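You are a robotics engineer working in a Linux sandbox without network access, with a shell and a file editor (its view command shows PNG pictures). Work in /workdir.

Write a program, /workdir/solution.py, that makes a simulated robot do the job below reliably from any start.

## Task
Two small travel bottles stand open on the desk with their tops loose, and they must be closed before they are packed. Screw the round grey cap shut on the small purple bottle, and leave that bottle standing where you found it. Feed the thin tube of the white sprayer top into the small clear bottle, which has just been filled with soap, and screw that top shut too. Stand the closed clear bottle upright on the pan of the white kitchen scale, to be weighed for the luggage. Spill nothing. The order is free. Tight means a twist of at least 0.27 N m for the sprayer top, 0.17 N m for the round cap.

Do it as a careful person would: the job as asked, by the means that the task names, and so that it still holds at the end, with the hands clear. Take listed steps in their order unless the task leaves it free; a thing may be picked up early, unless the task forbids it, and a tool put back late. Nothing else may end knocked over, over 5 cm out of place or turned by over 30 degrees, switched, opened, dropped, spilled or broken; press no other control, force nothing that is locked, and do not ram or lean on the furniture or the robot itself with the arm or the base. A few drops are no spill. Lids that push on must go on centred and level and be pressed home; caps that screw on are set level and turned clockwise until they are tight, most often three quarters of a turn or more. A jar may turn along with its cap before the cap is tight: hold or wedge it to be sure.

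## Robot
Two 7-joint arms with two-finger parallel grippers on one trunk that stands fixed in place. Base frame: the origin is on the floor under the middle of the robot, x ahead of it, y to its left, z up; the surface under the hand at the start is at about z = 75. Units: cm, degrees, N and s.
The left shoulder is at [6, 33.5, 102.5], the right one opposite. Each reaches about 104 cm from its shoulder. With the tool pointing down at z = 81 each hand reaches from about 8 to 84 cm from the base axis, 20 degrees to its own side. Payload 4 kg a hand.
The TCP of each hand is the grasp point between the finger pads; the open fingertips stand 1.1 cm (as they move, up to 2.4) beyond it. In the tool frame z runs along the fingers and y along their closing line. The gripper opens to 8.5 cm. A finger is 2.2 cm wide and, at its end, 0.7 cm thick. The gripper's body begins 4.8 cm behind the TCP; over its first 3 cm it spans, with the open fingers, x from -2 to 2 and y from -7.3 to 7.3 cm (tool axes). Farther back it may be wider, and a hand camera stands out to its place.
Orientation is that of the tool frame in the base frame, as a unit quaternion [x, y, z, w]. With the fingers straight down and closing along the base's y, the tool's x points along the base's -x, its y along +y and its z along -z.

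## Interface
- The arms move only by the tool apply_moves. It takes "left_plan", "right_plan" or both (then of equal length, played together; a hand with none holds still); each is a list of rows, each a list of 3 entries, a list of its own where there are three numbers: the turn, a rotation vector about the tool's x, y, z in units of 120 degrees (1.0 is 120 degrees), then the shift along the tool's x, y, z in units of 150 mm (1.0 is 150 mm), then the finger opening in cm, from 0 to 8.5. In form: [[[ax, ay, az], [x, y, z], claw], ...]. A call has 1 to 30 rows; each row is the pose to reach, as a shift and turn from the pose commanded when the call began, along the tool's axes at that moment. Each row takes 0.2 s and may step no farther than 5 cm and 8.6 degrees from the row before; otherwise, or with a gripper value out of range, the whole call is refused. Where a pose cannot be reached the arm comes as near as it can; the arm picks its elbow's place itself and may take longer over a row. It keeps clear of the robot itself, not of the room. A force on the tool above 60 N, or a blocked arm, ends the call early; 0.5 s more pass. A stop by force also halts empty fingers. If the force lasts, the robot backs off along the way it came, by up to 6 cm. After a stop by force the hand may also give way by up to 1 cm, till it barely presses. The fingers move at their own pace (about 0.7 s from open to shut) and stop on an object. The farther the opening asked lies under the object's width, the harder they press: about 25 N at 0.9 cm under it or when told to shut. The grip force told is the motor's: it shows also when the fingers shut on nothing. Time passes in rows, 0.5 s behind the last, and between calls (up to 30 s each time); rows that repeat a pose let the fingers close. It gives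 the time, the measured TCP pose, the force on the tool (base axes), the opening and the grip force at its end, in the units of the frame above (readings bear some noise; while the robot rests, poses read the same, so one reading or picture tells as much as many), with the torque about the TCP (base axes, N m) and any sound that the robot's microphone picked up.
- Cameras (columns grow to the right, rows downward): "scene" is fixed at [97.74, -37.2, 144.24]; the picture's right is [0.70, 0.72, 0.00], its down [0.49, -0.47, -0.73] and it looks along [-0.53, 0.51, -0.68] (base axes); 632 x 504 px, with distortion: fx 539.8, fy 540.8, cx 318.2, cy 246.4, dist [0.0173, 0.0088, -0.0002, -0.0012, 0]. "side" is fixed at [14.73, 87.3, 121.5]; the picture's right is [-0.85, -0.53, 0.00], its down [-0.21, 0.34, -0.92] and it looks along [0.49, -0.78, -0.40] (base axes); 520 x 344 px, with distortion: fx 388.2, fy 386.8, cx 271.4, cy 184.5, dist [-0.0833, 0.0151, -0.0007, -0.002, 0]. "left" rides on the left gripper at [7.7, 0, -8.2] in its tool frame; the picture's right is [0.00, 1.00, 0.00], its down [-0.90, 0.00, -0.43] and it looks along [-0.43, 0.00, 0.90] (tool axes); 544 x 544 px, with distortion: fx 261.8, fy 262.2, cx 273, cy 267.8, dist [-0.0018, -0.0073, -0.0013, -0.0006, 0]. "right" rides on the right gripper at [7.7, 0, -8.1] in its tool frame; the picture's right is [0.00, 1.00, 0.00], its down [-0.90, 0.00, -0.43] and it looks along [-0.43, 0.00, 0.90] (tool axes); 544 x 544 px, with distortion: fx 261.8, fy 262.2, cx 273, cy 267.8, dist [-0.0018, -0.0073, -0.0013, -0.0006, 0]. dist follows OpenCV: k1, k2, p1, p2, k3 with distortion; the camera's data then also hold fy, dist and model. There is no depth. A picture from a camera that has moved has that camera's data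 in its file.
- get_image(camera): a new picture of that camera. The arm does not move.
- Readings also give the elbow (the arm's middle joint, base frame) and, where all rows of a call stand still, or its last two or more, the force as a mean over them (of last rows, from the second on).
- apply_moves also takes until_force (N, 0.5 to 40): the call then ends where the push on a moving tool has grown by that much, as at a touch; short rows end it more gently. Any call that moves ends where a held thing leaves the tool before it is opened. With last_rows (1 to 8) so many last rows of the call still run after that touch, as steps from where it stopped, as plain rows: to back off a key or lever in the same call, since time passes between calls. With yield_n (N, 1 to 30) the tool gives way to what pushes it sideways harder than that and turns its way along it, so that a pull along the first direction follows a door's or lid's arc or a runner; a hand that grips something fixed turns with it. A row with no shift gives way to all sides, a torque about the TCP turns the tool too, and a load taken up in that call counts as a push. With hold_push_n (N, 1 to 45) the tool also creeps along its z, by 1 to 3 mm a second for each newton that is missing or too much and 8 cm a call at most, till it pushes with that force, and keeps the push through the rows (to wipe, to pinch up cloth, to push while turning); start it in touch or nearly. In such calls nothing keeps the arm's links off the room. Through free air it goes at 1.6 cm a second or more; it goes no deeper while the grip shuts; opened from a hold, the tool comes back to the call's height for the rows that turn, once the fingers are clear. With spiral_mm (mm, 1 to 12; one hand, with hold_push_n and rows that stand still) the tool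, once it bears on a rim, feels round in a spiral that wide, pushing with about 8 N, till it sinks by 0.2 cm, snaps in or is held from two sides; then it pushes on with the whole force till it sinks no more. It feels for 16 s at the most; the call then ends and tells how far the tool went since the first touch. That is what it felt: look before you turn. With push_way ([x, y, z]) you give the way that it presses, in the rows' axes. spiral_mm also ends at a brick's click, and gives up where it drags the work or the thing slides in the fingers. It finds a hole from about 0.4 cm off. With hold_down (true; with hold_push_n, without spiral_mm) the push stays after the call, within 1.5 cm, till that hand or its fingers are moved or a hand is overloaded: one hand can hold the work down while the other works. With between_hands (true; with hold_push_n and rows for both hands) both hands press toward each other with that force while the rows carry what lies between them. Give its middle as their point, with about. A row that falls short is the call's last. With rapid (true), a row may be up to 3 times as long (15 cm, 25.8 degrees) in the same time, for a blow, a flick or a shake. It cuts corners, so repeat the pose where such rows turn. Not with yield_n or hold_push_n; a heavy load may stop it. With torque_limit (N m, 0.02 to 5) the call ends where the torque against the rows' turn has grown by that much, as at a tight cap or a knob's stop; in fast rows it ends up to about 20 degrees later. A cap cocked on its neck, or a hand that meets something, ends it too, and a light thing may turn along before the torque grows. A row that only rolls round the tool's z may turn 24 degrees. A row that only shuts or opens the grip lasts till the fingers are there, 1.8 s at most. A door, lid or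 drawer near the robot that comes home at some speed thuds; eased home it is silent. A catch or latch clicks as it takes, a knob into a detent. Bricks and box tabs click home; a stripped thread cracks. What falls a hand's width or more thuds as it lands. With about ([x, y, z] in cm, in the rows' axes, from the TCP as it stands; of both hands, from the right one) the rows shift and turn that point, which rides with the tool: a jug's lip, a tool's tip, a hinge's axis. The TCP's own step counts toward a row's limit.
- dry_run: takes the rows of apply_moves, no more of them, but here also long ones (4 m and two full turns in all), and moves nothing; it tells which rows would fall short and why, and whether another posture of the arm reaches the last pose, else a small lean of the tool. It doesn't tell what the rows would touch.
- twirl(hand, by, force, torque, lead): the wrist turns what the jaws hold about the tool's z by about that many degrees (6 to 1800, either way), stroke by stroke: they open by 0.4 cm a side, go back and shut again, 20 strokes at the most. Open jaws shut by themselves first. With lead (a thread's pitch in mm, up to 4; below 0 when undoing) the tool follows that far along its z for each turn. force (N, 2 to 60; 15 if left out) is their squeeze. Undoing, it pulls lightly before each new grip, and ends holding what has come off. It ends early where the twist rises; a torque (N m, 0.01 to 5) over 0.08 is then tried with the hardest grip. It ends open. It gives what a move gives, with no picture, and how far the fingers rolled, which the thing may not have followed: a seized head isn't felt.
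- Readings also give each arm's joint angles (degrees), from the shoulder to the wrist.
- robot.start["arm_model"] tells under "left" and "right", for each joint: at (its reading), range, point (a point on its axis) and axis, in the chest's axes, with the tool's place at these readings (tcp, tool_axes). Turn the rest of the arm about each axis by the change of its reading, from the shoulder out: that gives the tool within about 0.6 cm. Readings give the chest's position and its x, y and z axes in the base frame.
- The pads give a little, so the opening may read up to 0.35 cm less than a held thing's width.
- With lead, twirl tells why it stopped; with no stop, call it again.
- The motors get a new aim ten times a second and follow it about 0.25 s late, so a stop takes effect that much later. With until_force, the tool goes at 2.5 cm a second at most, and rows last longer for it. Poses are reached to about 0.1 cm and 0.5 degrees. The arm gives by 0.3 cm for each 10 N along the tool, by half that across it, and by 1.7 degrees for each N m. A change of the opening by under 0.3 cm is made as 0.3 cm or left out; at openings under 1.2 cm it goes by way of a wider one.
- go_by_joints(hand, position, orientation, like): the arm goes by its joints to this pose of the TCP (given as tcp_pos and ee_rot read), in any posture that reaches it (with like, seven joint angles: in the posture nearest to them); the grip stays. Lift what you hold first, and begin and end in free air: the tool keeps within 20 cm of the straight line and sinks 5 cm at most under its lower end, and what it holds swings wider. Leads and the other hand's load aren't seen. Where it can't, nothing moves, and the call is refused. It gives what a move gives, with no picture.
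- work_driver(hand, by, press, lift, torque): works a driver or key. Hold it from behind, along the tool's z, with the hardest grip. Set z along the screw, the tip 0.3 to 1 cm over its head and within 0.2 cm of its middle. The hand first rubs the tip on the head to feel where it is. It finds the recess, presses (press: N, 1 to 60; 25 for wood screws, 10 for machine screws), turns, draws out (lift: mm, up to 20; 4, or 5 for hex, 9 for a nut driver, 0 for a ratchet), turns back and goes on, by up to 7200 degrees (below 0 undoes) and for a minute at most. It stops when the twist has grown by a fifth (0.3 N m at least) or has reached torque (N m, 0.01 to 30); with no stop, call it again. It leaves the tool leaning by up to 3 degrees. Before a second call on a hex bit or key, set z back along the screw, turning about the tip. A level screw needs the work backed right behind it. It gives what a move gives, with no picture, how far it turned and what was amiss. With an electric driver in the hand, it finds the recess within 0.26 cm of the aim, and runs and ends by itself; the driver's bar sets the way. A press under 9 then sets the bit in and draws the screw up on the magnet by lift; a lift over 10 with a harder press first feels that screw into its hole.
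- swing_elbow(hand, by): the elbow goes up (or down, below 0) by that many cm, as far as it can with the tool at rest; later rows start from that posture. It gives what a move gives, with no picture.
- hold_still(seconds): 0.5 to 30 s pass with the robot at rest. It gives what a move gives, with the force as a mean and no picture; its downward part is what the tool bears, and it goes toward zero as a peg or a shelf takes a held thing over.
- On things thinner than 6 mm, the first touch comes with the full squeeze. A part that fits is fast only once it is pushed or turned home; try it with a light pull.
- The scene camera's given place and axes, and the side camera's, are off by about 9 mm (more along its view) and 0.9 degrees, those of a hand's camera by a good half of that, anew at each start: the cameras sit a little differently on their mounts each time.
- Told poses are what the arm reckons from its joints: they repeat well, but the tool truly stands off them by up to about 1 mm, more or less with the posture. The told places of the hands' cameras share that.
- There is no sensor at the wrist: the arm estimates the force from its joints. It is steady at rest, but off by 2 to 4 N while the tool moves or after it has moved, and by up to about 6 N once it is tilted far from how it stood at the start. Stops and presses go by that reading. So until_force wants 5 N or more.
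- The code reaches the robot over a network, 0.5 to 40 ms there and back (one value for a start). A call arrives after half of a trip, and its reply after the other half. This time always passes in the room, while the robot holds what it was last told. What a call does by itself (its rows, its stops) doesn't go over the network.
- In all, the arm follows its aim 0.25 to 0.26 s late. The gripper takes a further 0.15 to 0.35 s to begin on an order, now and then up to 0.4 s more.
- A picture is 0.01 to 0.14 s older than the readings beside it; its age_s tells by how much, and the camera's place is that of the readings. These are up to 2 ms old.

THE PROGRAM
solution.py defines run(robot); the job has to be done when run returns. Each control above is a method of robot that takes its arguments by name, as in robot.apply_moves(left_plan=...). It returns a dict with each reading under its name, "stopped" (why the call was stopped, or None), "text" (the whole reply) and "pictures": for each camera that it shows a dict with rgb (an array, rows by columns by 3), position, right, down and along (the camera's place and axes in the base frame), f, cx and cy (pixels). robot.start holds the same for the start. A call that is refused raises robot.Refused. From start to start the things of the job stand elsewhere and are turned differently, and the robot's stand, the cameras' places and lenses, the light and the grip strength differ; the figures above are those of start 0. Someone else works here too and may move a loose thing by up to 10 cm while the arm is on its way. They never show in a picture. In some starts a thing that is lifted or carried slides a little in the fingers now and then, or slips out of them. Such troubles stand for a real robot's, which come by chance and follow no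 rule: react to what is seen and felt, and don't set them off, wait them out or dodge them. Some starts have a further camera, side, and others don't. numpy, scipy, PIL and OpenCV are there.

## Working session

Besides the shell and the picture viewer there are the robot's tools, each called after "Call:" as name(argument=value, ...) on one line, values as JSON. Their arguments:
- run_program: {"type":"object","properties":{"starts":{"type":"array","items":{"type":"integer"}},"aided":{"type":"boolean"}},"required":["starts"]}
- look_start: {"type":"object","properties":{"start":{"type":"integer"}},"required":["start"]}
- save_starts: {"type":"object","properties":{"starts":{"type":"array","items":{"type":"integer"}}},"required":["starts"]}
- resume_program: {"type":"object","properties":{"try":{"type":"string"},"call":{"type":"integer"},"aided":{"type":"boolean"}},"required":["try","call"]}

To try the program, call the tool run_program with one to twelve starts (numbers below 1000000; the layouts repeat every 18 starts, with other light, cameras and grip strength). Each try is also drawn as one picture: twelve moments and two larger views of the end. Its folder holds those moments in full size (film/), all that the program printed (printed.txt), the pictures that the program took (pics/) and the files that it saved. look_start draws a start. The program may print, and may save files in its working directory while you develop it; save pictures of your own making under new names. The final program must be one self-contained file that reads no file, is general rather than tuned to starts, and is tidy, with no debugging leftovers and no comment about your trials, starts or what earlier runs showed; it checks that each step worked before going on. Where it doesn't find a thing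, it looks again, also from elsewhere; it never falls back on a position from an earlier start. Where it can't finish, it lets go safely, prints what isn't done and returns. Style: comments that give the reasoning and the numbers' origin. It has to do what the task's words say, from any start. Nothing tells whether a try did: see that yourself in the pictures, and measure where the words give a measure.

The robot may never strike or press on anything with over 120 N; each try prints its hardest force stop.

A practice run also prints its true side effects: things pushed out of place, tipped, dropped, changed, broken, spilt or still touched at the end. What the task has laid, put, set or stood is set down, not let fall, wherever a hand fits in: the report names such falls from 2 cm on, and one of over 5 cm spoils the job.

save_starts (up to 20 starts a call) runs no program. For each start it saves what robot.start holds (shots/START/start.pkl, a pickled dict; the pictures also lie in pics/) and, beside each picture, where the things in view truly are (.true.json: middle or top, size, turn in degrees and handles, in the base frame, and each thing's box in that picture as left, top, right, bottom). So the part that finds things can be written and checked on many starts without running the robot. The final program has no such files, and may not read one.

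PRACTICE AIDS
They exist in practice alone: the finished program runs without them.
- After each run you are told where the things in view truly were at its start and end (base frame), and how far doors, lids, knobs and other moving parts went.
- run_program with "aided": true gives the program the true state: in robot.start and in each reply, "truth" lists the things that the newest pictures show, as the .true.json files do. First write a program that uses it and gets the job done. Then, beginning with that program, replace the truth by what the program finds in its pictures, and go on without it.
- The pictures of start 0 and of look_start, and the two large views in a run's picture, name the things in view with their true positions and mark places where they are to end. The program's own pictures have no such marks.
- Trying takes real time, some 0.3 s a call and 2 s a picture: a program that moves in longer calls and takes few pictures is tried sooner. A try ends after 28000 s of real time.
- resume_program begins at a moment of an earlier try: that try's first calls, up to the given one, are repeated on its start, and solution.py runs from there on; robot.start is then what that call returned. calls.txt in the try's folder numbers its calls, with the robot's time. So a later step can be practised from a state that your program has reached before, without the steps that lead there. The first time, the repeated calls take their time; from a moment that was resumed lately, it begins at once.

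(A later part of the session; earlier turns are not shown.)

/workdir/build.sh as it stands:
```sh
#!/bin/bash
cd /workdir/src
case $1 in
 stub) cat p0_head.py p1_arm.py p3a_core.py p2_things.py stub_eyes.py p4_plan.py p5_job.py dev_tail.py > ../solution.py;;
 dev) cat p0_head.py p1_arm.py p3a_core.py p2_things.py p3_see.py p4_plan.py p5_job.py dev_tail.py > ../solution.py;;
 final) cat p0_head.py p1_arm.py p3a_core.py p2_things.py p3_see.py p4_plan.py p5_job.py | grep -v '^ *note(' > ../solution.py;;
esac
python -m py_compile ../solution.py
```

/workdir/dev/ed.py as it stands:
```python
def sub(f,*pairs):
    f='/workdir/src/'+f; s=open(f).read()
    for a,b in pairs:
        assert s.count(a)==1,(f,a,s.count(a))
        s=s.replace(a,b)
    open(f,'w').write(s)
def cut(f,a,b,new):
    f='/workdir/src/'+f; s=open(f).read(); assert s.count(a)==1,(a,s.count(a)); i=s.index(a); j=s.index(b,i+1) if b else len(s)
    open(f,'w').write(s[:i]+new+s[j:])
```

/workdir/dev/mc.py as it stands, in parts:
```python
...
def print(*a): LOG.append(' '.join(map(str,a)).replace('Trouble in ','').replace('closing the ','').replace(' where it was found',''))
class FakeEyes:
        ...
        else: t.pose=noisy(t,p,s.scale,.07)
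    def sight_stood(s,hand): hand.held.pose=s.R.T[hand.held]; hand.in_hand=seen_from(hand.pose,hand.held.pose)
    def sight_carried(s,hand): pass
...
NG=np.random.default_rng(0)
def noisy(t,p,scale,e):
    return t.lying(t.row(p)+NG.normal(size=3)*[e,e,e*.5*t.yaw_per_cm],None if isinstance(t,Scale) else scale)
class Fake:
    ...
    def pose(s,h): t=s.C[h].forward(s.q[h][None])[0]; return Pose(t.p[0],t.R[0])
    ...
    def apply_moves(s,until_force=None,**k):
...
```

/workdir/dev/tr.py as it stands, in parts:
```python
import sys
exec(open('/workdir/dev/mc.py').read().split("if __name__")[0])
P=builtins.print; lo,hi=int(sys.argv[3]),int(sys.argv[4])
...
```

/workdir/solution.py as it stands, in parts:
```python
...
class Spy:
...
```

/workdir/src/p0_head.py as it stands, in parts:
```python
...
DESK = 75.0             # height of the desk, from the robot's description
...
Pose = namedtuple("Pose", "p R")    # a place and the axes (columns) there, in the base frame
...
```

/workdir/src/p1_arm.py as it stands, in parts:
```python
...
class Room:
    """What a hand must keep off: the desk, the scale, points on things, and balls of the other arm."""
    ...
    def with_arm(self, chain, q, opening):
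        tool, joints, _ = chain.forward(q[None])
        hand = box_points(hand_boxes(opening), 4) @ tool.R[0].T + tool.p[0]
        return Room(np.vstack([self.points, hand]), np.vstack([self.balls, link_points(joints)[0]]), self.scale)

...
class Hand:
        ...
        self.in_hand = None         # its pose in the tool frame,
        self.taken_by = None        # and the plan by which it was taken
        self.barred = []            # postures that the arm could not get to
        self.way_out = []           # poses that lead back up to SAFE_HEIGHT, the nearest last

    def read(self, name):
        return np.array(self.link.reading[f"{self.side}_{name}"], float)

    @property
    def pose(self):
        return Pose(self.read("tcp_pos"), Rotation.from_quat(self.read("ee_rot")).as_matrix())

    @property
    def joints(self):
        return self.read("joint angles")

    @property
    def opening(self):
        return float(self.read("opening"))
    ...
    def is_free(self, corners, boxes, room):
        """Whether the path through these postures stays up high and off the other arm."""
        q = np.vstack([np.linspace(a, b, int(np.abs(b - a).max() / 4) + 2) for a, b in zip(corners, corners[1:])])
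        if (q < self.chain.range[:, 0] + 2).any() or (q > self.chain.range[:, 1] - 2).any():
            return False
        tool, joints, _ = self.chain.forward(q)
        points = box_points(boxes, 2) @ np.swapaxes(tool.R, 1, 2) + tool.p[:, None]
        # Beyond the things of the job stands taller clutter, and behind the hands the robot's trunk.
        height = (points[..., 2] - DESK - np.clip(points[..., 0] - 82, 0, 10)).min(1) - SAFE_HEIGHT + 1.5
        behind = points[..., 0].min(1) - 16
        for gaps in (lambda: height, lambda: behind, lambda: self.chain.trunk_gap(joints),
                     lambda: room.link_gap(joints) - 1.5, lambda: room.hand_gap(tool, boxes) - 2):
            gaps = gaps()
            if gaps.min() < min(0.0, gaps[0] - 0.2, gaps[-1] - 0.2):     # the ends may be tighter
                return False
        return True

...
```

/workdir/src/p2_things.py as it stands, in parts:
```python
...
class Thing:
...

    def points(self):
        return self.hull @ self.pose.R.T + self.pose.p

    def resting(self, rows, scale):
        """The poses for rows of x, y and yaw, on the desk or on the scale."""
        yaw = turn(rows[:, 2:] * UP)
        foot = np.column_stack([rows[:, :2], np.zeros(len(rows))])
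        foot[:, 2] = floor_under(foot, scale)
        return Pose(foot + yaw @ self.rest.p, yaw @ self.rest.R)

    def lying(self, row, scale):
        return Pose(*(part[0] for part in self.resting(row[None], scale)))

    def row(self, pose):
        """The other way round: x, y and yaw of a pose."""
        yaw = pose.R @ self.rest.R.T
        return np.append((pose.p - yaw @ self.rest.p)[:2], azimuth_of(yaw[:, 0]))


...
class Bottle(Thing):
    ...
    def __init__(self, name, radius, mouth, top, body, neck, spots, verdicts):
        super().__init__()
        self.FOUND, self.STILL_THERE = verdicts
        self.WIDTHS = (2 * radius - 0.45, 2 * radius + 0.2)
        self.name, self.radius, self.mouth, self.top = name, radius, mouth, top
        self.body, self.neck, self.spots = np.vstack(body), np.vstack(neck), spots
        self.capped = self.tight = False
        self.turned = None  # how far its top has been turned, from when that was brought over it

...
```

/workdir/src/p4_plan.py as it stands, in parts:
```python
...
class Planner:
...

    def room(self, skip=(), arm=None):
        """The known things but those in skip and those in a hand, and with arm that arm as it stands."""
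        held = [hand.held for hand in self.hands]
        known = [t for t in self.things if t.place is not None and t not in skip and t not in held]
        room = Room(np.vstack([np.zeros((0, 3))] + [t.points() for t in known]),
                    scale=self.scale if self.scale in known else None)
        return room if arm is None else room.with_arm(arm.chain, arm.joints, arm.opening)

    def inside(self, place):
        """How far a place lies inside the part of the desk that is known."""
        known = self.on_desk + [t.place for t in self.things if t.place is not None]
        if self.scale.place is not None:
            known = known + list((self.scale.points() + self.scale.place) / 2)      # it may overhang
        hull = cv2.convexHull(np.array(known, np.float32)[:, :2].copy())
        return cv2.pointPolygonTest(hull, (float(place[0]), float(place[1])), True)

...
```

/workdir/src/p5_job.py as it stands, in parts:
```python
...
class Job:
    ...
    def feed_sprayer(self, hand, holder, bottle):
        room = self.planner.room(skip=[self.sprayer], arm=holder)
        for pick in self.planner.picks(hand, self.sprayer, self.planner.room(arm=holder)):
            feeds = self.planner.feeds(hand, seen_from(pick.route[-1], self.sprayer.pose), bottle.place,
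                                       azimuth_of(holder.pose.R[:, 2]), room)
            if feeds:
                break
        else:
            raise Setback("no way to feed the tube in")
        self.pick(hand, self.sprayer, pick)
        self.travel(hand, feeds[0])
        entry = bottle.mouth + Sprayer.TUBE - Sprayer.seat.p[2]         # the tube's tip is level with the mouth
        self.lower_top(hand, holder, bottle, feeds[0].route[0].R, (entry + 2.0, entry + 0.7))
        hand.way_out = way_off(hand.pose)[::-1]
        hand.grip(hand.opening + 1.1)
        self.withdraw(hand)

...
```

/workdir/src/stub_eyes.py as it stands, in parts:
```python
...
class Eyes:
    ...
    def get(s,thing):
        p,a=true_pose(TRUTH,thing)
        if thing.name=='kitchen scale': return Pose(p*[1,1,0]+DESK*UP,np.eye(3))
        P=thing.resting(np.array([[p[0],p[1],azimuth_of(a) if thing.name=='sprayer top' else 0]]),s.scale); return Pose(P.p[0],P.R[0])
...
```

```bash
cd /workdir; pkill -f dev/mc.py; sleep 1; pkill -f dev/mc.py; sleep 1; pkill -f dev/mc.py; cut -c1-300 dev/mc_drop.txt | tail -n +11 | grep -v '{' | head; python - <<'EOF'
import sys; sys.path.insert(0,'/workdir/dev')
from ed import *
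sub('p1_arm.py',('''        q = np.vstack([np.linspace(a, b, int(np.abs(b - a).max() / 4) + 2) for a, b in zip(corners, corners[1:])])
        if (q < self.chain.range[:, 0] + 2).any() or (q > self.chain.range[:, 1] - 2).any():
            return False
''','''        if (corners[1:] < self.chain.range[:, 0] + 2).any() or (corners[1:] > self.chain.range[:, 1] - 2).any():
            return False
        q = np.vstack([np.linspace(a, b, int(np.abs(b - a).max() / 4) + 2) for a, b in zip(corners, corners[1:])])
'''))
cut('p4_plan.py','    def room(self','    def inside(','''    def room(self, skip=(), arm=None):
        """The things but those in skip and those in a hand; with arm, also that arm and what it holds."""
        held = [hand.held for hand in self.hands if hand is not arm]
        things = [thing for thing in self.things if thing not in skip and thing not in held]
        room = Room(np.vstack([thing.points() for thing in things]), scale=self.scale)
        return room if arm is None else room.with_arm(arm.chain, arm.joints, arm.opening)

''')
sub('p2_things.py',('''    def points(self):
        return self.hull @ self.pose.R.T + self.pose.p
''','''    def points(self):
        return np.zeros((0, 3)) if self.pose is None else self.hull @ self.pose.R.T + self.pose.p
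'''),
('''    @property
    def outline(self):
        if not self.capped:''','''    def points(self):
        """A bottle that a new search has missed most likely still stands where it stood."""
        if self.pose is None and self.circle[1] < self.REACH:
            return self.hull + [*self.circle[0], DESK]
        return super().points()

    @property
    def outline(self):
        if not self.capped:'''),
('''        self.body, self.neck, self.spots''','''        self.body, self.neck, self.spots'''))
sub('p5_job.py',('room = self.planner.room(skip=[self.sprayer], arm=holder)','room = self.planner.room(skip=[self.sprayer, bottle], arm=holder)'))
s=open('/workdir/dev/mc.py').read()
s=s.replace("    return t.lying(t.row(p)+NG.normal(size=3)*[e,e,e*.5*t.yaw_per_cm],None if isinstance(t,Scale) else scale)","    q=t.lying((t.row(p)+NG.normal(size=3)*[e,e,e*.5*t.yaw_per_cm])*[1,1,t.yaw_per_cm>0],None); q.p[2]=p.p[2]; return q")
s=s.replace("hand.held.pose=s.R.T[hand.held]; hand.in_hand","hand.held.pose=Pose(s.R.T[hand.held].p,np.eye(3)); hand.in_hand")
open('/workdir/dev/mc.py','w').write(s)
EOF
grep -n "skip=\[" src/p4_plan.py src/p5_job.py; python dev/mc.py drop ,1,6,12,18,32,36,55,24 | cut -c1-400
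```

```text
src/p4_plan.py:137:        top, others = bottle.top, self.room(skip=[bottle])
src/p4_plan.py:139:        emptied = self.room(skip=[bottle, top])
src/p4_plan.py:183:        points = self.room(skip=[thing]).points
src/p4_plan.py:206:        was, room, emptied = top.pose, self.room(), self.room(skip=[top])
src/p4_plan.py:270:        room, emptied = self.room(), self.room(skip=[bottle])
src/p5_job.py:258:                                    self.planner.room(skip=[bottle.top]), self.planner.room(arm=holder))
src/p5_job.py:310:        room = self.planner.room(skip=[self.sprayer, bottle], arm=holder)
1 ok n189 23s ki[49  4] pu[ 64 -15] cl[76  8] sp[68 -6] ro[ 52 -12] clear bottle->[53.  2. -0.] {('l', 'kitchen scale'): 117} ['clear bottle: the left hand was stopped: the thing left the tool']
6 FAIL n291 26s ki[49 13] pu[50 29] cl[79  2] sp[68 -6] ro[ 52 -12] round cap->[56. 10. 80.]  ['purple bottle: the left arm was stopped: the thing left the tool', 'purple bottle: no two hands get at the purple bottle and its top', 'purple bottle: no two hands get at the purple bottle and its top', 'Not done: purple bottle (no two hands get at the purple bottle and its top)']
12 ok n216 11s ki[49  1] pu[ 45 -17] cl[73 -4] sp[ 68 -10] ro[ 52 -17] sprayer top->[61. -7. 13.]  ['clear bottle: the right arm was stopped: the thing left the tool']
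18 FAIL n277 27s ki[54 10] pu[48 28] cl[83  0] sp[72 -6] ro[ 57 -12] round cap->[59.  9. 80.]  ['purple bottle: the left arm was stopped: the thing left the tool', 'purple bottle: no two hands get at the purple bottle and its top', 'purple bottle: no two hands get at the purple bottle and its top', 'Not done: purple bottle (no two hands get at the purple bottle and its top)']
32 ok n180 13s ki[54  8] pu[59 -1] cl[ 89 -14] sp[ 72 -10] ro[ 57 -17] clear bottle->[  81.  -21. -102.]  ['clear bottle: the right hand was stopped: the thing left the tool']
36 ok n216 10s ki[49 28] pu[51  4] cl[77 -9] sp[ 68 -10] ro[ 52 -17] sprayer top->[ 65. -12.  23.]  ['clear bottle: the right hand was stopped: the thing left the tool', 'standing the clear bottle on the scale: no free way for the right arm']
55 ok n172 10s ki[54 12] pu[52  2] cl[86  8] sp[72  0] ro[57 -7] clear bottle->[ 86.   8. -58.]  ['clear bottle: the left hand was stopped: the thing left the tool']
24 ok n241 12s ki[49 16] pu[53 -3] cl[78  5] sp[ 68 -10] ro[ 52 -17] sprayer top->[  57.   -5. -110.] {('r', 'clear bottle'): 98} ['clear bottle: the sprayer top does not go on']
6 of 8
```

```bash
cd /workdir; cat > dev/inject.py <<'EOF'

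# ---- injected slips (development only)
_plain=Spy.__getattr__
def _inj(s,name):
    f=_plain(s,name)
    def call(**kw):
        r=f(**kw); j=s.job
        if name in('go_by_joints','apply_moves') and j and not s.__dict__.get('done'):
            k=int(s.start['pictures']['scene']['f']*1000); victim={'c':j.cap,'s':j.sprayer,'b':j.clear}[VICTIMS[k%len(VICTIMS)]]
            h=next((h for h in j.hands if h.held is victim),None)
            if h and r[h.side+'_tcp_pos'][2]>(80.2 if victim is j.clear else 84) and (victim is j.clear or name=='go_by_joints' or k//7%2):
                s.done=True; print('INJECT',victim.name,np.round(r[h.side+'_tcp_pos']),'told',k//14%2)
                s._r.apply_moves(**{h.side+'_plan':[[[0,0,0],[0,0,0],r[h.side+'_opening']+0.8]]*3})
                r=dict(s._r.apply_moves(**{h.side+'_plan':[[[0,0,0],[0,0,0],0]]}))
                if k//14%2: r['stopped']='the thing left the tool'
        return r
    return call
Spy.__getattr__=_inj
EOF
./build.sh dev; cat dev/inject.py >> solution.py; echo "VICTIMS='cs'" >> solution.py; (nohup sh -c 'python dev/mc.py plain 120 320 > dev/mc_plain.txt 2>&1' >/dev/null 2>&1 &)
```

```text
(no output)
```

Call:
run_program(starts=[3,4,5,9,11,12], aided=true)

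```text
start 3: the program ran to its end; ended at 633 s after 313 calls; force stops 0; side effects: none; picture: runs/032_start3/film.png
truly, at the start (base frame, cm): cooling lotion bottle middle [44.5, -7.9, 78.7], turned -68.0 degrees; travel spray bottle middle [81.2, 1.4, 78.9], turned 166.0 degrees; kitchen scale pan top [59.8, 5.3, 76.8], turned -90.0 degrees; kitchen scale tare button middle [49.4, -0.2, 76.9], slid to -0.0 (shut 0.0, open 0.2); round cap middle [52.0, -17.0, 76.5], turned -90.0 degrees; kitchen scale middle [58.0, 5.3, 75.9], turned -90.0 degrees; clear sprayer hood middle [66.5, -12.1, 76.1], turned -24.0 degrees; sprayer button middle [66.5, -12.2, 76.1], slid to -0.0 (shut 0.0, open 0.4); sprayer top middle [69.1, -8.3, 76.6], turned -24.0 degrees
truly, at the end (base frame, cm): cooling lotion bottle middle [44.5, -7.9, 78.7], turned -68.0 degrees; travel spray bottle middle [59.8, 5.4, 80.7], turned 163.0 degrees; kitchen scale pan top [59.8, 5.3, 76.8], turned -90.0 degrees; round cap middle [44.5, -7.9, 83.2], turned -42.0 degrees; kitchen scale tare button middle [49.4, -0.2, 76.9], slid to -0.0 (shut 0.0, open 0.2); clear sprayer hood middle [59.8, 5.4, 86.1], turned 134.0 degrees; sprayer button middle [59.8, 5.4, 86.3], slid to -0.0 (shut 0.0, open 0.4); sprayer top middle [59.8, 5.4, 81.6], turned 134.0 degrees; kitchen scale middle [58.0, 5.3, 75.9], turned -90.0 degrees; right desk drawer middle [59.0, -10.3, 64.9], slid to 0.0 (shut 0.0, open 35.0); crumpled tissue middle [82.2, 21.9, 75.7], its own corners [[75.5, 23.2, 76.0], [80.8, 15.4, 75.8], [88.8, 19.9, 75.6], [85.3, 28.6, 75.5]], 74% lying open
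truly, parts that move: kitchen scale tare button slides from 0 (shut) to 2 (open) mm: -0 at the start, -0 to -0 on the way, -0 at the end; sprayer button slides from 0 (shut) to 4 (open) mm: -0 at the start, -0 to -0 on the way, -0 at the end; right desk drawer slides from 0 (shut) to 350 (open) mm: 0 at the start, 0 to 0 on the way, 0 at the end; left desk drawer slides from 0 (shut) to 350 (open) mm: 0 at the start, 0 to 0 on the way, 0 at the end; laptop lid turns from 0 (shut) to 135 (open) degrees: -0 at the start, -0 to -0 on the way, -0 at the end; hand soap pump slides from 0 (shut) to 13 (open) mm: -0 at the start, -0 to -0 on the way, -0 at the end; lamp neck turns from -25 (shut) to 20 (open) degrees: 0 at the start, 0 to 0 on the way, 0 at the end
INJECT round cap [45. -8. 92.] told 1
Trouble in closing the purple bottle where it was found: the right arm was stopped: the thing left the tool
Trouble in closing the purple bottle where it was found: the round cap is nowhere to be seen
Trouble in closing the purple bottle where it was found: the round cap is nowhere to be seen
Not done: closing the purple bottle where it was found (the round cap is nowhere to be seen)

start 4: the program ran to its end; ended at 658 s after 398 calls; force stops 0; side effects: none; picture: runs/032_start4/film.png
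truly, at the start (base frame, cm): cooling lotion bottle middle [36.9, -27.7, 78.7], turned 77.0 degrees; travel spray bottle middle [70.2, -5.6, 78.9], turned 4.0 degrees; kitchen scale pan top [54.8, 1.5, 76.8], turned -90.0 degrees; kitchen scale middle [53.0, 1.5, 75.9], turned -90.0 degrees; kitchen scale tare button middle [44.4, -4.0, 76.9], slid to -0.0 (shut 0.0, open 0.2); round cap middle [47.0, -17.0, 76.5], turned -90.0 degrees; sprayer top middle [64.1, -8.3, 76.6], turned -24.0 degrees; sprayer button middle [61.5, -12.2, 76.1], slid to -0.0 (shut 0.0, open 0.4); clear sprayer hood middle [61.5, -12.1, 76.1], turned -24.0 degrees
truly, at the end (base frame, cm): cooling lotion bottle middle [37.0, -27.7, 78.7], turned 77.0 degrees; travel spray bottle middle [55.9, -20.1, 78.9], turned 32.0 degrees; kitchen scale pan top [54.8, 1.5, 76.8], turned -90.0 degrees; clear sprayer hood middle [55.9, -20.1, 84.3], turned -9.0 degrees; sprayer button middle [55.9, -20.1, 84.5], slid to -0.0 (shut 0.0, open 0.4); sprayer top middle [55.9, -20.1, 79.8], turned -9.0 degrees; kitchen scale tare button middle [44.4, -4.0, 76.9], slid to -0.0 (shut 0.0, open 0.2); round cap middle [36.4, -7.2, 76.3], turned -83.0 degrees; kitchen scale middle [53.0, 1.5, 75.9], turned -90.0 degrees; pointed cap middle [87.6, -16.5, 84.1], turned -90.0 degrees; hand soap pump middle [87.6, -28.6, 93.7], slid to -0.0 (shut 0.0, open 1.3); hand soap bottle collar middle [88.4, -29.3, 83.6], turned -132.0 degrees; saline bottle middle [87.6, -16.5, 78.7], turned -90.0 degrees; hand soap bottle middle [88.4, -29.3, 82.8], turned -132.0 degrees; leather pouch middle [90.3, -0.2, 78.9]
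truly, parts that move: kitchen scale tare button slides from 0 (shut) to 2 (open) mm: -0 at the start, -0 to -0 on the way, -0 at the end; sprayer button slides from 0 (shut) to 4 (open) mm: -0 at the start, -0 to -0 on the way, -0 at the end; left desk drawer slides from 0 (shut) to 350 (open) mm: 0 at the start, 0 to 0 on the way, 0 at the end; right desk drawer slides from 0 (shut) to 350 (open) mm: 0 at the start, 0 to 0 on the way, 0 at the end; laptop lid turns from 0 (shut) to 135 (open) degrees: -0 at the start, -0 to -0 on the way, -0 at the end; hand soap pump slides from 0 (shut) to 13 (open) mm: -0 at the start, -0 to -0 on the way, -0 at the end
INJECT round cap [ 51. -12. 106.] told 1
Trouble in closing the purple bottle where it was found: the right arm was stopped: the thing left the tool
Trouble in closing the purple bottle where it was found: no two hands get at the purple bottle and its top
Trouble in closing the purple bottle where it was found: no two hands get at the purple bottle and its top
Not done: closing the purple bottle where it was found (no two hands get at the purple bottle and its top)

start 5: the program ran to its end; ended at 631 s after 295 calls; force stops 0; side effects: none; picture: runs/032_start5/film.png
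truly, at the start (base frame, cm): cooling lotion bottle middle [44.5, -17.6, 78.7], turned 137.0 degrees; travel spray bottle middle [77.5, -29.3, 78.9], turned 139.0 degrees; kitchen scale pan top [59.8, 5.1, 76.8], turned -90.0 degrees; kitchen scale tare button middle [49.4, -0.4, 76.9], slid to -0.0 (shut 0.0, open 0.2); kitchen scale middle [58.0, 5.1, 75.9], turned -90.0 degrees; round cap middle [52.0, -17.0, 76.5], turned -90.0 degrees; sprayer top middle [69.1, -8.3, 76.6], turned -24.0 degrees; sprayer button middle [66.5, -12.2, 76.1], slid to -0.0 (shut 0.0, open 0.4); clear sprayer hood middle [66.5, -12.1, 76.1], turned -24.0 degrees
truly, at the end (base frame, cm): cooling lotion bottle middle [44.1, -17.6, 78.7], turned 134.0 degrees; travel spray bottle middle [59.9, 5.4, 80.7], turned 56.0 degrees; kitchen scale pan top [59.8, 5.1, 76.8], turned -90.0 degrees; clear sprayer hood middle [59.9, 5.4, 86.1], turned 109.0 degrees; sprayer button middle [59.9, 5.4, 86.3], slid to -0.0 (shut 0.0, open 0.4); sprayer top middle [59.9, 5.4, 81.6], turned 109.0 degrees; kitchen scale tare button middle [49.4, -0.4, 76.9], slid to -0.0 (shut 0.0, open 0.2); kitchen scale middle [58.0, 5.1, 75.9], turned -90.0 degrees; round cap middle [44.1, -17.6, 82.9], turned -99.0 degrees; right desk drawer middle [59.0, -10.3, 64.9], slid to 0.0 (shut 0.0, open 35.0); crumpled tissue middle [82.2, 21.9, 75.7], its own corners [[75.5, 23.2, 76.0], [80.8, 15.4, 75.8], [88.8, 19.9, 75.6], [85.3, 28.6, 75.5]], 74% lying open; tissue middle [80.8, 42.9, 75.4], its own corners [[76.0, 52.9, 75.0], [72.9, 34.3, 75.4], [78.8, 41.2, 76.1], [89.7, 50.4, 75.1]], 85% lying open
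truly, parts that move: kitchen scale tare button slides from 0 (shut) to 2 (open) mm: -0 at the start, -0 to -0 on the way, -0 at the end; sprayer button slides from 0 (shut) to 4 (open) mm: -0 at the start, -0 to -0 on the way, -0 at the end; right desk drawer slides from 0 (shut) to 350 (open) mm: 0 at the start, 0 to 0 on the way, 0 at the end; laptop lid turns from 0 (shut) to 135 (open) degrees: -0 at the start, -0 to -0 on the way, -0 at the end; hand soap pump slides from 0 (shut) to 13 (open) mm: -0 at the start, -0 to -0 on the way, -0 at the end; left desk drawer slides from 0 (shut) to 350 (open) mm: 0 at the start, 0 to 0 on the way, 0 at the end
INJECT round cap [ 44. -18.  92.] told 0
Trouble in closing the purple bottle where it was found: the round cap does not sit in the fingers as it should

start 9: the program ran to its end; ended at 548 s after 255 calls; force stops 0; side effects: none; picture: runs/032_start9/film.png
truly, at the start (base frame, cm): cooling lotion bottle middle [62.5, 6.3, 78.7], turned 104.0 degrees; travel spray bottle middle [90.4, 1.7, 78.9], turned 91.0 degrees; kitchen scale pan top [55.0, 24.0, 76.8], turned -90.0 degrees; kitchen scale tare button middle [44.6, 18.5, 76.9], slid to -0.0 (shut 0.0, open 0.2); kitchen scale middle [53.2, 24.0, 75.9], turned -90.0 degrees; round cap middle [57.0, -12.0, 76.5], turned -90.0 degrees; sprayer top middle [74.1, -3.3, 76.6], turned -24.0 degrees; sprayer button middle [71.5, -7.2, 76.1], slid to -0.0 (shut 0.0, open 0.4); clear sprayer hood middle [71.5, -7.1, 76.1], turned -24.0 degrees
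truly, at the end (base frame, cm): cooling lotion bottle middle [62.5, 6.4, 78.7], turned 106.0 degrees; travel spray bottle middle [54.9, 23.9, 80.7], turned 167.0 degrees; kitchen scale pan top [55.0, 24.0, 76.8], turned -90.0 degrees; clear sprayer hood middle [54.9, 23.9, 86.1], turned -7.0 degrees; sprayer button middle [54.9, 23.9, 86.3], slid to -0.0 (shut 0.0, open 0.4); sprayer top middle [54.9, 23.9, 81.6], turned -7.0 degrees; kitchen scale tare button middle [44.6, 18.5, 76.9], slid to -0.0 (shut 0.0, open 0.2); kitchen scale middle [53.2, 24.0, 75.9], turned -90.0 degrees; round cap middle [62.5, 6.4, 82.9], turned -140.0 degrees; right desk drawer middle [64.0, -5.3, 64.9], slid to 0.0 (shut 0.0, open 35.0); crumpled tissue middle [87.2, 26.9, 75.7], its own corners [[80.5, 28.2, 76.0], [85.8, 20.4, 75.8], [93.8, 24.9, 75.6], [90.3, 33.6, 75.5]], 74% lying open
truly, parts that move: kitchen scale tare button slides from 0 (shut) to 2 (open) mm: -0 at the start, -0 to -0 on the way, -0 at the end; sprayer button slides from 0 (shut) to 4 (open) mm: -0 at the start, -0 to -0 on the way, -0 at the end; right desk drawer slides from 0 (shut) to 350 (open) mm: 0 at the start, 0 to 0 on the way, 0 at the end; left desk drawer slides from 0 (shut) to 350 (open) mm: 0 at the start, 0 to 0 on the way, 0 at the end; laptop lid turns from 0 (shut) to 135 (open) degrees: -0 at the start, -0 to -0 on the way, -0 at the end; hand soap pump slides from 0 (shut) to 13 (open) mm: -0 at the start, -0 to -0 on the way, -0 at the end
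INJECT round cap [ 57. -12.  92.] told 0
Trouble in closing the purple bottle where it was found: the round cap does not sit in the fingers as it should

start 11: the program ran to its end; ended at 1748 s after 1065 calls; force stops 0; side effects: none; picture: runs/032_start11/film.png
truly, at the start (base frame, cm): cooling lotion bottle middle [63.2, -29.3, 78.7], turned 14.0 degrees; travel spray bottle middle [80.6, 18.8, 78.9], turned 91.0 degrees; kitchen scale pan top [64.8, 10.1, 76.8], turned -90.0 degrees; kitchen scale tare button middle [54.4, 4.6, 76.9], slid to -0.0 (shut 0.0, open 0.2); kitchen scale middle [63.0, 10.1, 75.9], turned -90.0 degrees; round cap middle [57.0, -7.0, 76.5], turned -90.0 degrees; sprayer top middle [74.1, 1.7, 76.6], turned -24.0 degrees; sprayer button middle [71.5, -2.2, 76.1], slid to -0.0 (shut 0.0, open 0.4); clear sprayer hood middle [71.5, -2.1, 76.1], turned -24.0 degrees
truly, at the end (base frame, cm): cooling lotion bottle middle [63.0, -29.8, 78.7], turned 20.0 degrees; travel spray bottle middle [64.8, 10.1, 80.7], turned 92.0 degrees; kitchen scale pan top [64.8, 10.1, 76.8], turned -90.0 degrees; round cap middle [57.8, -4.4, 76.6], turned -3.0 degrees; clear sprayer hood middle [64.8, 10.1, 86.1], turned 7.0 degrees; sprayer button middle [64.8, 10.1, 86.3], slid to -0.0 (shut 0.0, open 0.4); kitchen scale tare button middle [54.4, 4.6, 76.9], slid to -0.0 (shut 0.0, open 0.2); sprayer top middle [64.8, 10.1, 81.6], turned 7.0 degrees; kitchen scale middle [63.0, 10.1, 75.9], turned -90.0 degrees; hand soap pump middle [97.6, -18.6, 93.7], slid to -0.0 (shut 0.0, open 1.3); hand soap bottle collar middle [98.4, -19.3, 83.6], turned -132.0 degrees; hand soap bottle middle [98.4, -19.3, 82.8], turned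 -132.0 degrees; pointed cap middle [97.6, -6.5, 84.1], turned -90.0 degrees; saline bottle middle [97.6, -6.5, 78.7], turned -90.0 degrees
truly, parts that move: kitchen scale tare button slides from 0 (shut) to 2 (open) mm: -0 at the start, -0 to -0 on the way, -0 at the end; sprayer button slides from 0 (shut) to 4 (open) mm: -0 at the start, -0 to -0 on the way, -0 at the end; right desk drawer slides from 0 (shut) to 350 (open) mm: 0 at the start, 0 to 0 on the way, 0 at the end; hand soap pump slides from 0 (shut) to 13 (open) mm: -0 at the start, -0 to -0 on the way, -0 at the end; left desk drawer slides from 0 (shut) to 350 (open) mm: 0 at the start, 0 to 0 on the way, 0 at the end; laptop lid turns from 0 (shut) to 135 (open) degrees: -0 at the start, -0 to -0 on the way, -0 at the end
INJECT round cap [ 68.  -5. 111.] told 1
Trouble in closing the purple bottle where it was found: the right arm was stopped: the thing left the tool
Trouble in closing the purple bottle where it was found: the round cap does not sit in the fingers as it should
Trouble in closing the purple bottle where it was found: the round cap does not sit in the fingers as it should
Trouble in closing the purple bottle where it was found: the round cap does not sit in the fingers as it should
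Trouble in closing the purple bottle where it was found: the round cap does not sit in the fingers as it should
Trouble in closing the purple bottle where it was found: the round cap does not sit in the fingers as it should
Trouble in closing the purple bottle where it was found: the round cap does not sit in the fingers as it should
Trouble in closing the purple bottle where it was found: the round cap does not sit in the fingers as it should
Trouble in closing the purple bottle where it was found: the round cap does not sit in the fingers as it should
Trouble in closing the purple bottle where it was found: the round cap does not go on
Trouble in closing the purple bottle where it was found: the round cap does not sit in the fingers as it should
Trouble in closing the purple bottle where it was found: the round cap does not sit in the fingers as it should
Not done: closing the purple bottle where it was found (the round cap does not sit in the fingers as it should)

start 12: the program ran to its end; ended at 1227 s after 664 calls; force stops 0; side effects: none; picture: runs/032_start12/film.png
truly, at the start (base frame, cm): cooling lotion bottle middle [51.9, 14.8, 78.7], turned 130.0 degrees; travel spray bottle middle [76.6, 5.4, 78.9], turned -104.0 degrees; kitchen scale pan top [44.7, 29.0, 76.8], turned -90.0 degrees; kitchen scale middle [42.9, 29.0, 75.9], turned -90.0 degrees; kitchen scale tare button middle [34.3, 23.5, 76.9], slid to -0.0 (shut 0.0, open 0.2); round cap middle [47.0, -7.0, 76.5], turned -90.0 degrees; crumpled tissue middle [77.2, 31.9, 75.7], its own corners [[70.5, 33.2, 76.0], [75.8, 25.5, 75.8], [83.8, 29.9, 75.6], [80.3, 38.6, 75.5]], 74% lying open; clear sprayer hood middle [61.5, -2.1, 76.1], turned -24.0 degrees;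 sprayer button middle [61.5, -2.2, 76.1], slid to -0.0 (shut 0.0, open 0.4); sprayer top middle [64.1, 1.7, 76.6], turned -24.0 degrees; tissue middle [75.8, 52.9, 75.4], its own corners [[71.0, 62.9, 75.0], [67.9, 44.3, 75.4], [73.8, 51.2, 76.1], [84.7, 60.4, 75.1]], 85% lying open
truly, at the end (base frame, cm): cooling lotion bottle middle [51.8, 14.9, 78.7], turned 135.0 degrees; travel spray bottle middle [44.7, 28.8, 80.7], turned -89.0 degrees; kitchen scale pan top [44.7, 29.0, 76.8], turned -90.0 degrees; round cap middle [51.8, 14.9, 82.9], turned 123.0 degrees; clear sprayer hood middle [44.7, 28.8, 86.2], turned 2.0 degrees; sprayer button middle [44.7, 28.8, 86.3], slid to -0.0 (shut 0.0, open 0.4); sprayer top middle [44.7, 28.8, 81.6], turned 2.0 degrees; kitchen scale tare button middle [34.3, 23.5, 76.9], slid to -0.0 (shut 0.0, open 0.2); kitchen scale middle [42.9, 29.0, 75.9], turned -90.0 degrees; crumpled tissue middle [77.2, 31.9, 75.7], its own corners [[70.5, 33.2, 76.0], [75.8, 25.5, 75.8], [83.8, 29.9, 75.6], [80.3, 38.6, 75.5]], 74% lying open; tissue middle [75.8, 52.9, 75.4], its own corners [[71.0, 62.9, 75.0], [67.9, 44.3, 75.4], [73.8, 51.2, 76.1], [84.7, 60.4, 75.1]], 85% lying open; pocket tissue pack middle [71.8, 70.2, 76.1], turned 10.0 degrees; hair tie crimp middle [83.3, 43.0, 75.2], turned 135.0 degrees
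truly, parts that move: kitchen scale tare button slides from 0 (shut) to 2 (open) mm: -0 at the start, -0 to -0 on the way, -0 at the end; sprayer button slides from 0 (shut) to 4 (open) mm: -0 at the start, -0 to -0 on the way, -0 at the end; hand soap pump slides from 0 (shut) to 13 (open) mm: -0 at the start, -0 to -0 on the way, -0 at the end; right desk drawer slides from 0 (shut) to 350 (open) mm: 0 at the start, 0 to 0 on the way, 0 at the end; laptop lid turns from 0 (shut) to 135 (open) degrees: -0 at the start, -0 to -0 on the way, -0 at the end
INJECT round cap [47. -7. 92.] told 0
Trouble in closing the purple bottle where it was found: the round cap does not sit in the fingers as it should
Trouble in closing the purple bottle where it was found: the fingers did not shut on the round cap
Trouble in closing the purple bottle where it was found: the fingers did not shut on the round cap
Trouble in closing the purple bottle where it was found: the round cap does not sit in the fingers as it should
Trouble in closing the purple bottle where it was found: the round cap does not sit in the fingers as it should
Trouble in closing the purple bottle where it was found: the round cap does not sit in the fingers as it should
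Trouble in closing the purple bottle where it was found: the round cap does not sit in the fingers as it should
```

```bash
cd /workdir; grep -H WATCH runs/02[3-9]*/log.txt runs/031*/log.txt | cut -c6-170 | head -40; cut -c1-330 dev/mc_plain.txt
```

```text
023_start33/log.txt:   WATCH clear sprayer hood in None [55.7 -8.  84.8] -> [55.6 -8.1 84.4] tilt 0 yaw -58.0
023_start33/log.txt:   WATCH clear sprayer hood in None [55.6 -8.1 84.4] -> [64.6 13.7 87.1] tilt 0 yaw -33.0
023_start33/log.txt:   WATCH clear sprayer hood in None [64.6 13.7 87.1] -> [64.7 13.7 86.1] tilt 0 yaw -32.0
023_start34/log.txt:   WATCH clear sprayer hood in None [55.8  0.  84.8] -> [55.7 -0.1 84.4] tilt 0 yaw -52.0
023_start34/log.txt:   WATCH clear sprayer hood in None [55.7 -0.1 84.4] -> [59.7 38.7 87.2] tilt 1 yaw 23.0
023_start34/log.txt:   WATCH clear sprayer hood in None [59.7 38.7 87.2] -> [59.8 38.8 86.1] tilt 0 yaw 23.0
023_start37/log.txt:   WATCH clear sprayer hood in None [59.9  0.  84.8] -> [59.9  0.  84.4] tilt 1 yaw -54.0
023_start37/log.txt:   WATCH clear sprayer hood in None [59.9  0.  84.4] -> [64.7 36.6 87.2] tilt 1 yaw -4.0
023_start37/log.txt:   WATCH clear sprayer hood in None [64.7 36.6 87.2] -> [64.6 36.6 86.1] tilt 0 yaw -4.0
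023_start41/log.txt:   WATCH clear sprayer hood in None [ 56.  -11.6  84.8] -> [ 56.  -11.6  84.4] tilt 0 yaw -45.0
023_start41/log.txt:   WATCH clear sprayer hood in None [ 56.  -11.6  84.4] -> [59.8  5.4 87.1] tilt 0 yaw -70.0
023_start41/log.txt:   WATCH clear sprayer hood in None [59.8  5.4 87.1] -> [59.9  5.2 86.1] tilt 0 yaw -70.0
023_start42/log.txt:   WATCH clear sprayer hood in None [59.9 -3.8 84.9] -> [59.8 -3.9 84.5] tilt 0 yaw -47.0
023_start42/log.txt:   WATCH travel spray bottle in left [0.75 0.08 0.6 ] -> [ 0.49 -0.01  0.29] tilt 1 yaw 148.0
023_start42/log.txt:   WATCH clear sprayer hood in None [59.8 -3.9 84.5] -> [64.4 40.6 87.1] tilt 1 yaw 4.0
023_start42/log.txt:   WATCH clear sprayer hood in None [64.4 40.6 87.1] -> [64.7 40.8 86.3] tilt 0 yaw 4.0
023_start47/log.txt:   WATCH round cap in None [ 63.4 -29.3  83. ] -> [ 63.1 -29.1  82.9] tilt 0 yaw 171.0
023_start47/log.txt:   WATCH clear sprayer hood in None [71.5 -2.1 76.1] -> [ 66.2 -11.9  76.1] tilt 97 yaw -81.0
023_start47/log.txt:   WATCH clear sprayer hood in None [55.9 -4.  84.8] -> [55.8 -4.  84.4] tilt 0 yaw -13.0
023_start47/log.txt:   WATCH clear sprayer hood in None [55.8 -4.  84.4] -> [64.6 10.  87.3] tilt 0 yaw -13.0
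023_start47/log.txt:   WATCH clear sprayer hood in None [64.6 10.  87.3] -> [64.7 10.1 86.1] tilt 0 yaw -13.0
028_start61/log.txt:   WATCH clear sprayer hood in None [55.6  0.  84.3] -> [59.8 37.9 87.1] tilt 0 yaw -39.0
028_start61/log.txt:   WATCH clear sprayer hood in None [59.8 37.9 87.1] -> [59.8 37.8 86.1] tilt 0 yaw -38.0
028_start62/log.txt:   WATCH clear sprayer hood in None [60.5 23.5 87.2] -> [60.7 23.9 86.1] tilt 0 yaw 39.0
028_start65/log.txt:   WATCH clear sprayer hood in None [71.5 -2.1 76.1] -> [ 67.1 -13.5  76.1] tilt 97 yaw -22.0
028_start65/log.txt:   WATCH clear sprayer hood in None [59.8 -8.1 84.4] -> [64.6 10.  87.2] tilt 1 yaw -48.0
028_start65/log.txt:   WATCH clear sprayer hood in None [64.6 10.  87.2] -> [64.6  9.9 86.1] tilt 0 yaw -47.0
028_start66/log.txt:   WATCH travel spray bottle in left [ 0.72 -0.08  0.57] -> [ 0.09 -0.03  0.52] tilt 3 yaw -89.0
028_start66/log.txt:   WATCH clear sprayer hood in None [44.3 28.6 86.6] -> [44.5 28.9 86.1] tilt 0 yaw -6.0
028_start67/log.txt:   WATCH clear sprayer hood in None [64.9 40.2 87.2] -> [64.9 40.3 86.1] tilt 0 yaw -69.0
029_start51/log.txt:   WATCH clear sprayer hood in None [60.  -7.8 84.4] -> [64.8 13.9 87.2] tilt 0 yaw -78.0
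029_start51/log.txt:   WATCH clear sprayer hood in None [64.8 13.9 87.2] -> [64.9 13.7 86.1] tilt 0 yaw -78.0
029_start52/log.txt:   WATCH clear sprayer hood in None [59.8 38.6 87.3] -> [59.8 38.8 86.1] tilt 0 yaw 42.0
029_start53/log.txt:   WATCH clear sprayer hood in None [59.6 30.7 87.1] -> [59.6 30.6 86.1] tilt 0 yaw 28.0
029_start57/log.txt:   WATCH clear sprayer hood in None [ 55.8 -16.1  84.4] -> [59.8  5.  87.2] tilt 1 yaw 6.0
029_start57/log.txt:   WATCH clear sprayer hood in None [59.8  5.  87.2] -> [59.9  5.1 86.1] tilt 0 yaw 5.0
029_start58/log.txt:   WATCH clear sprayer hood in None [ 47.8 -20.2  84.4] -> [54.7  1.6 87.1] tilt 1 yaw 7.0
029_start58/log.txt:   WATCH clear sprayer hood in None [54.7  1.6 87.1] -> [54.7  1.6 86.1] tilt 0 yaw 8.0
029_start59/log.txt:   WATCH clear sprayer hood in None [ 56.  -11.7  84.4] -> [60.   4.9 87.1] tilt 0 yaw -68.0
029_start59/log.txt:   WATCH clear sprayer hood in None [60.   4.9 87.1] -> [60.   4.9 86.1] tilt 0 yaw -68.0
142 ok n174 13s ki[37 19] pu[59 10] cl[ 79 -22] sp[ 62 -10] ro[ 47 -17]  ['standing the clear bottle on the scale: no free way for the right arm']
215 FAIL n95 6s ki[45 42] pu[66  4] cl[75 -2] sp[72  0] ro[57 -7]  ['clear bottle: no hand can move the clear bottle', 'standing the clear bottle on the scale: it is not closed', 'Not done: clear bottle (no hand can move the clear bottle)', 'Not done: standing the clear bottle on the scale (it is not closed)']
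291 ok n136 6s ki[44 22] pu[37 -4] cl[ 65 -22] sp[ 62 -10] ro[ 47 -17] {('r', 'clear bottle'): 96} 
307 ok n168 10s ki[54 24] pu[ 68 -20] cl[ 87 -16] sp[72 -6] ro[ 57 -12]  ['purple bottle: no way to take the round cap']
309 ok n190 12s ki[40 31] pu[ 56 -24] cl[79 -9] sp[ 68 -10] ro[ 52 -17]  ['purple bottle: no way to take the round cap']
317 ok n182 11s ki[41 41] pu[ 55 -20] cl[ 69 -17] sp[62  0] ro[47 -7]  ['standing the clear bottle on the scale: no way for the clear bottle']
199 of 200
```

```bash
cd /workdir; grep -H "^carried" runs/0{18,19,2,3}*/log.txt | sed 's/[][]/ /g' | awk '{d=sqrt($3*$3+$5*$5); if(d>0.3) print $1,$2,$3,$4,$5,"|",$6,$7,$8; n++} END{print n}' | cut -c6-; grep -B9 -A8 "WATCH travel spray bottle in left" runs/028_start66/log.txt | cut -c1-150; grep -H "^floor" runs/0{18,19,2,3}*/log.txt | awk '{if($2>0.3||$2<-0.3) print}' | cut -c6-60
```

```text
023_start42/log.txt:carried 0.18 -0.37 -0. -0.33 | 0.01 0. 1.
025_start38/log.txt:carried 0.30 -0.44 -0. -0.14 | 0.01 0.04 1.
028_start66/log.txt:carried 0.44 -0.36 0. 0.05 | -0.04 -0.04 1.
029_start57/log.txt:carried 0.58 -0.06 -0. 0.3 | -0.02 -0.01 1.
029_start68/log.txt:carried 0.31 -0.27 -0. -0.63 | 0.01 0.06 1.
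029_start68/log.txt:carried 0.37 -0.26 0. -0.18 | 0.01 0.02 1.

stroke 583.0 21.0 True 0.45
167 t458 tw r n0 p[47.9  0.  84.3] q[ 30  43 -14  85  10  54  16] o3.63/0 F[ 0  1 -1] the twist at the wrist rose to the torque asked for fingers roll
stroke 585.0 2.0 True 0.45
168 t460 ap r n3 p[48.  -0.  92.2] q[ 29  38 -16  78  11  66  23] o3.63/0 F[ 1  0 -2]  
169 t462 go r n0 p[ 51.4 -24.6 103. ] q[ 1 12 -6 99 -6 54 40] o3.63/0 F[-1  2  0]  
170 t464 go r n0 p[ 44.  -46.9  97. ] q[-24   7   4 118 -16  38  38] o3.63/0 F[2 1 1]  
171 t466 ap l n4 p[47.3 -0.5 81.3] q[  72   63    2   93 -110  -73   25] o2.71/26 F[-2 -3  0]  
172 t468 ap l n6 p[40.6  6.  81.4] q[  75   60    0  103 -117  -75   16] o2.71/26 F[-2 -2  0]  
173 t472 ap l n15 p[44.2 28.4 81.2] q[  59   59    8  123 -109  -61    1] o2.71/26 F[-2 -3  0]  
   WATCH travel spray bottle in left [ 0.72 -0.08  0.57] -> [ 0.09 -0.03  0.52] tilt 3 yaw -89.0
carried 0.44 [-0.36  0.    0.05] [-0.04 -0.04  1.  ]
175 t473 ap l n1 p[44.3 28.5 81.3] q[  57   56    8  124 -108  -58    2] o2.71/26 F[-1 -1  0]  
176 t475 ap l n16 p[44.3 28.4 80.8] q[  57   57    8  123 -109  -58    2] o2.71/26 F[-2 -2  3] stopped in row 5 (left hand): the force on the tool cha
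177 t476 ap l n14 p[44.3 28.4 80.8] q[  57   57    8  123 -109  -58    2] o2.71/26 F[-2 -2  4] stopped in row 4 (left hand): the force on the tool cha
floor 0.1546660384896228
178 t478 ap l n1 p[44.3 28.4 80.8] q[  56   57    8  123 -109  -59    3] o6.65/0 F[-2 -2  2]  
179 t480 ap l n4 p[42.  25.3 90.1] q[  62   44    5  123 -118  -70   14] o6.65/0 F[-1 -2  2]  
   WATCH clear sprayer hood in None [44.3 28.6 86.6] -> [44.5 28.9 86.1] tilt 0 yaw -6.0
025_start38/log.txt:floor -0.30085992209922097
```

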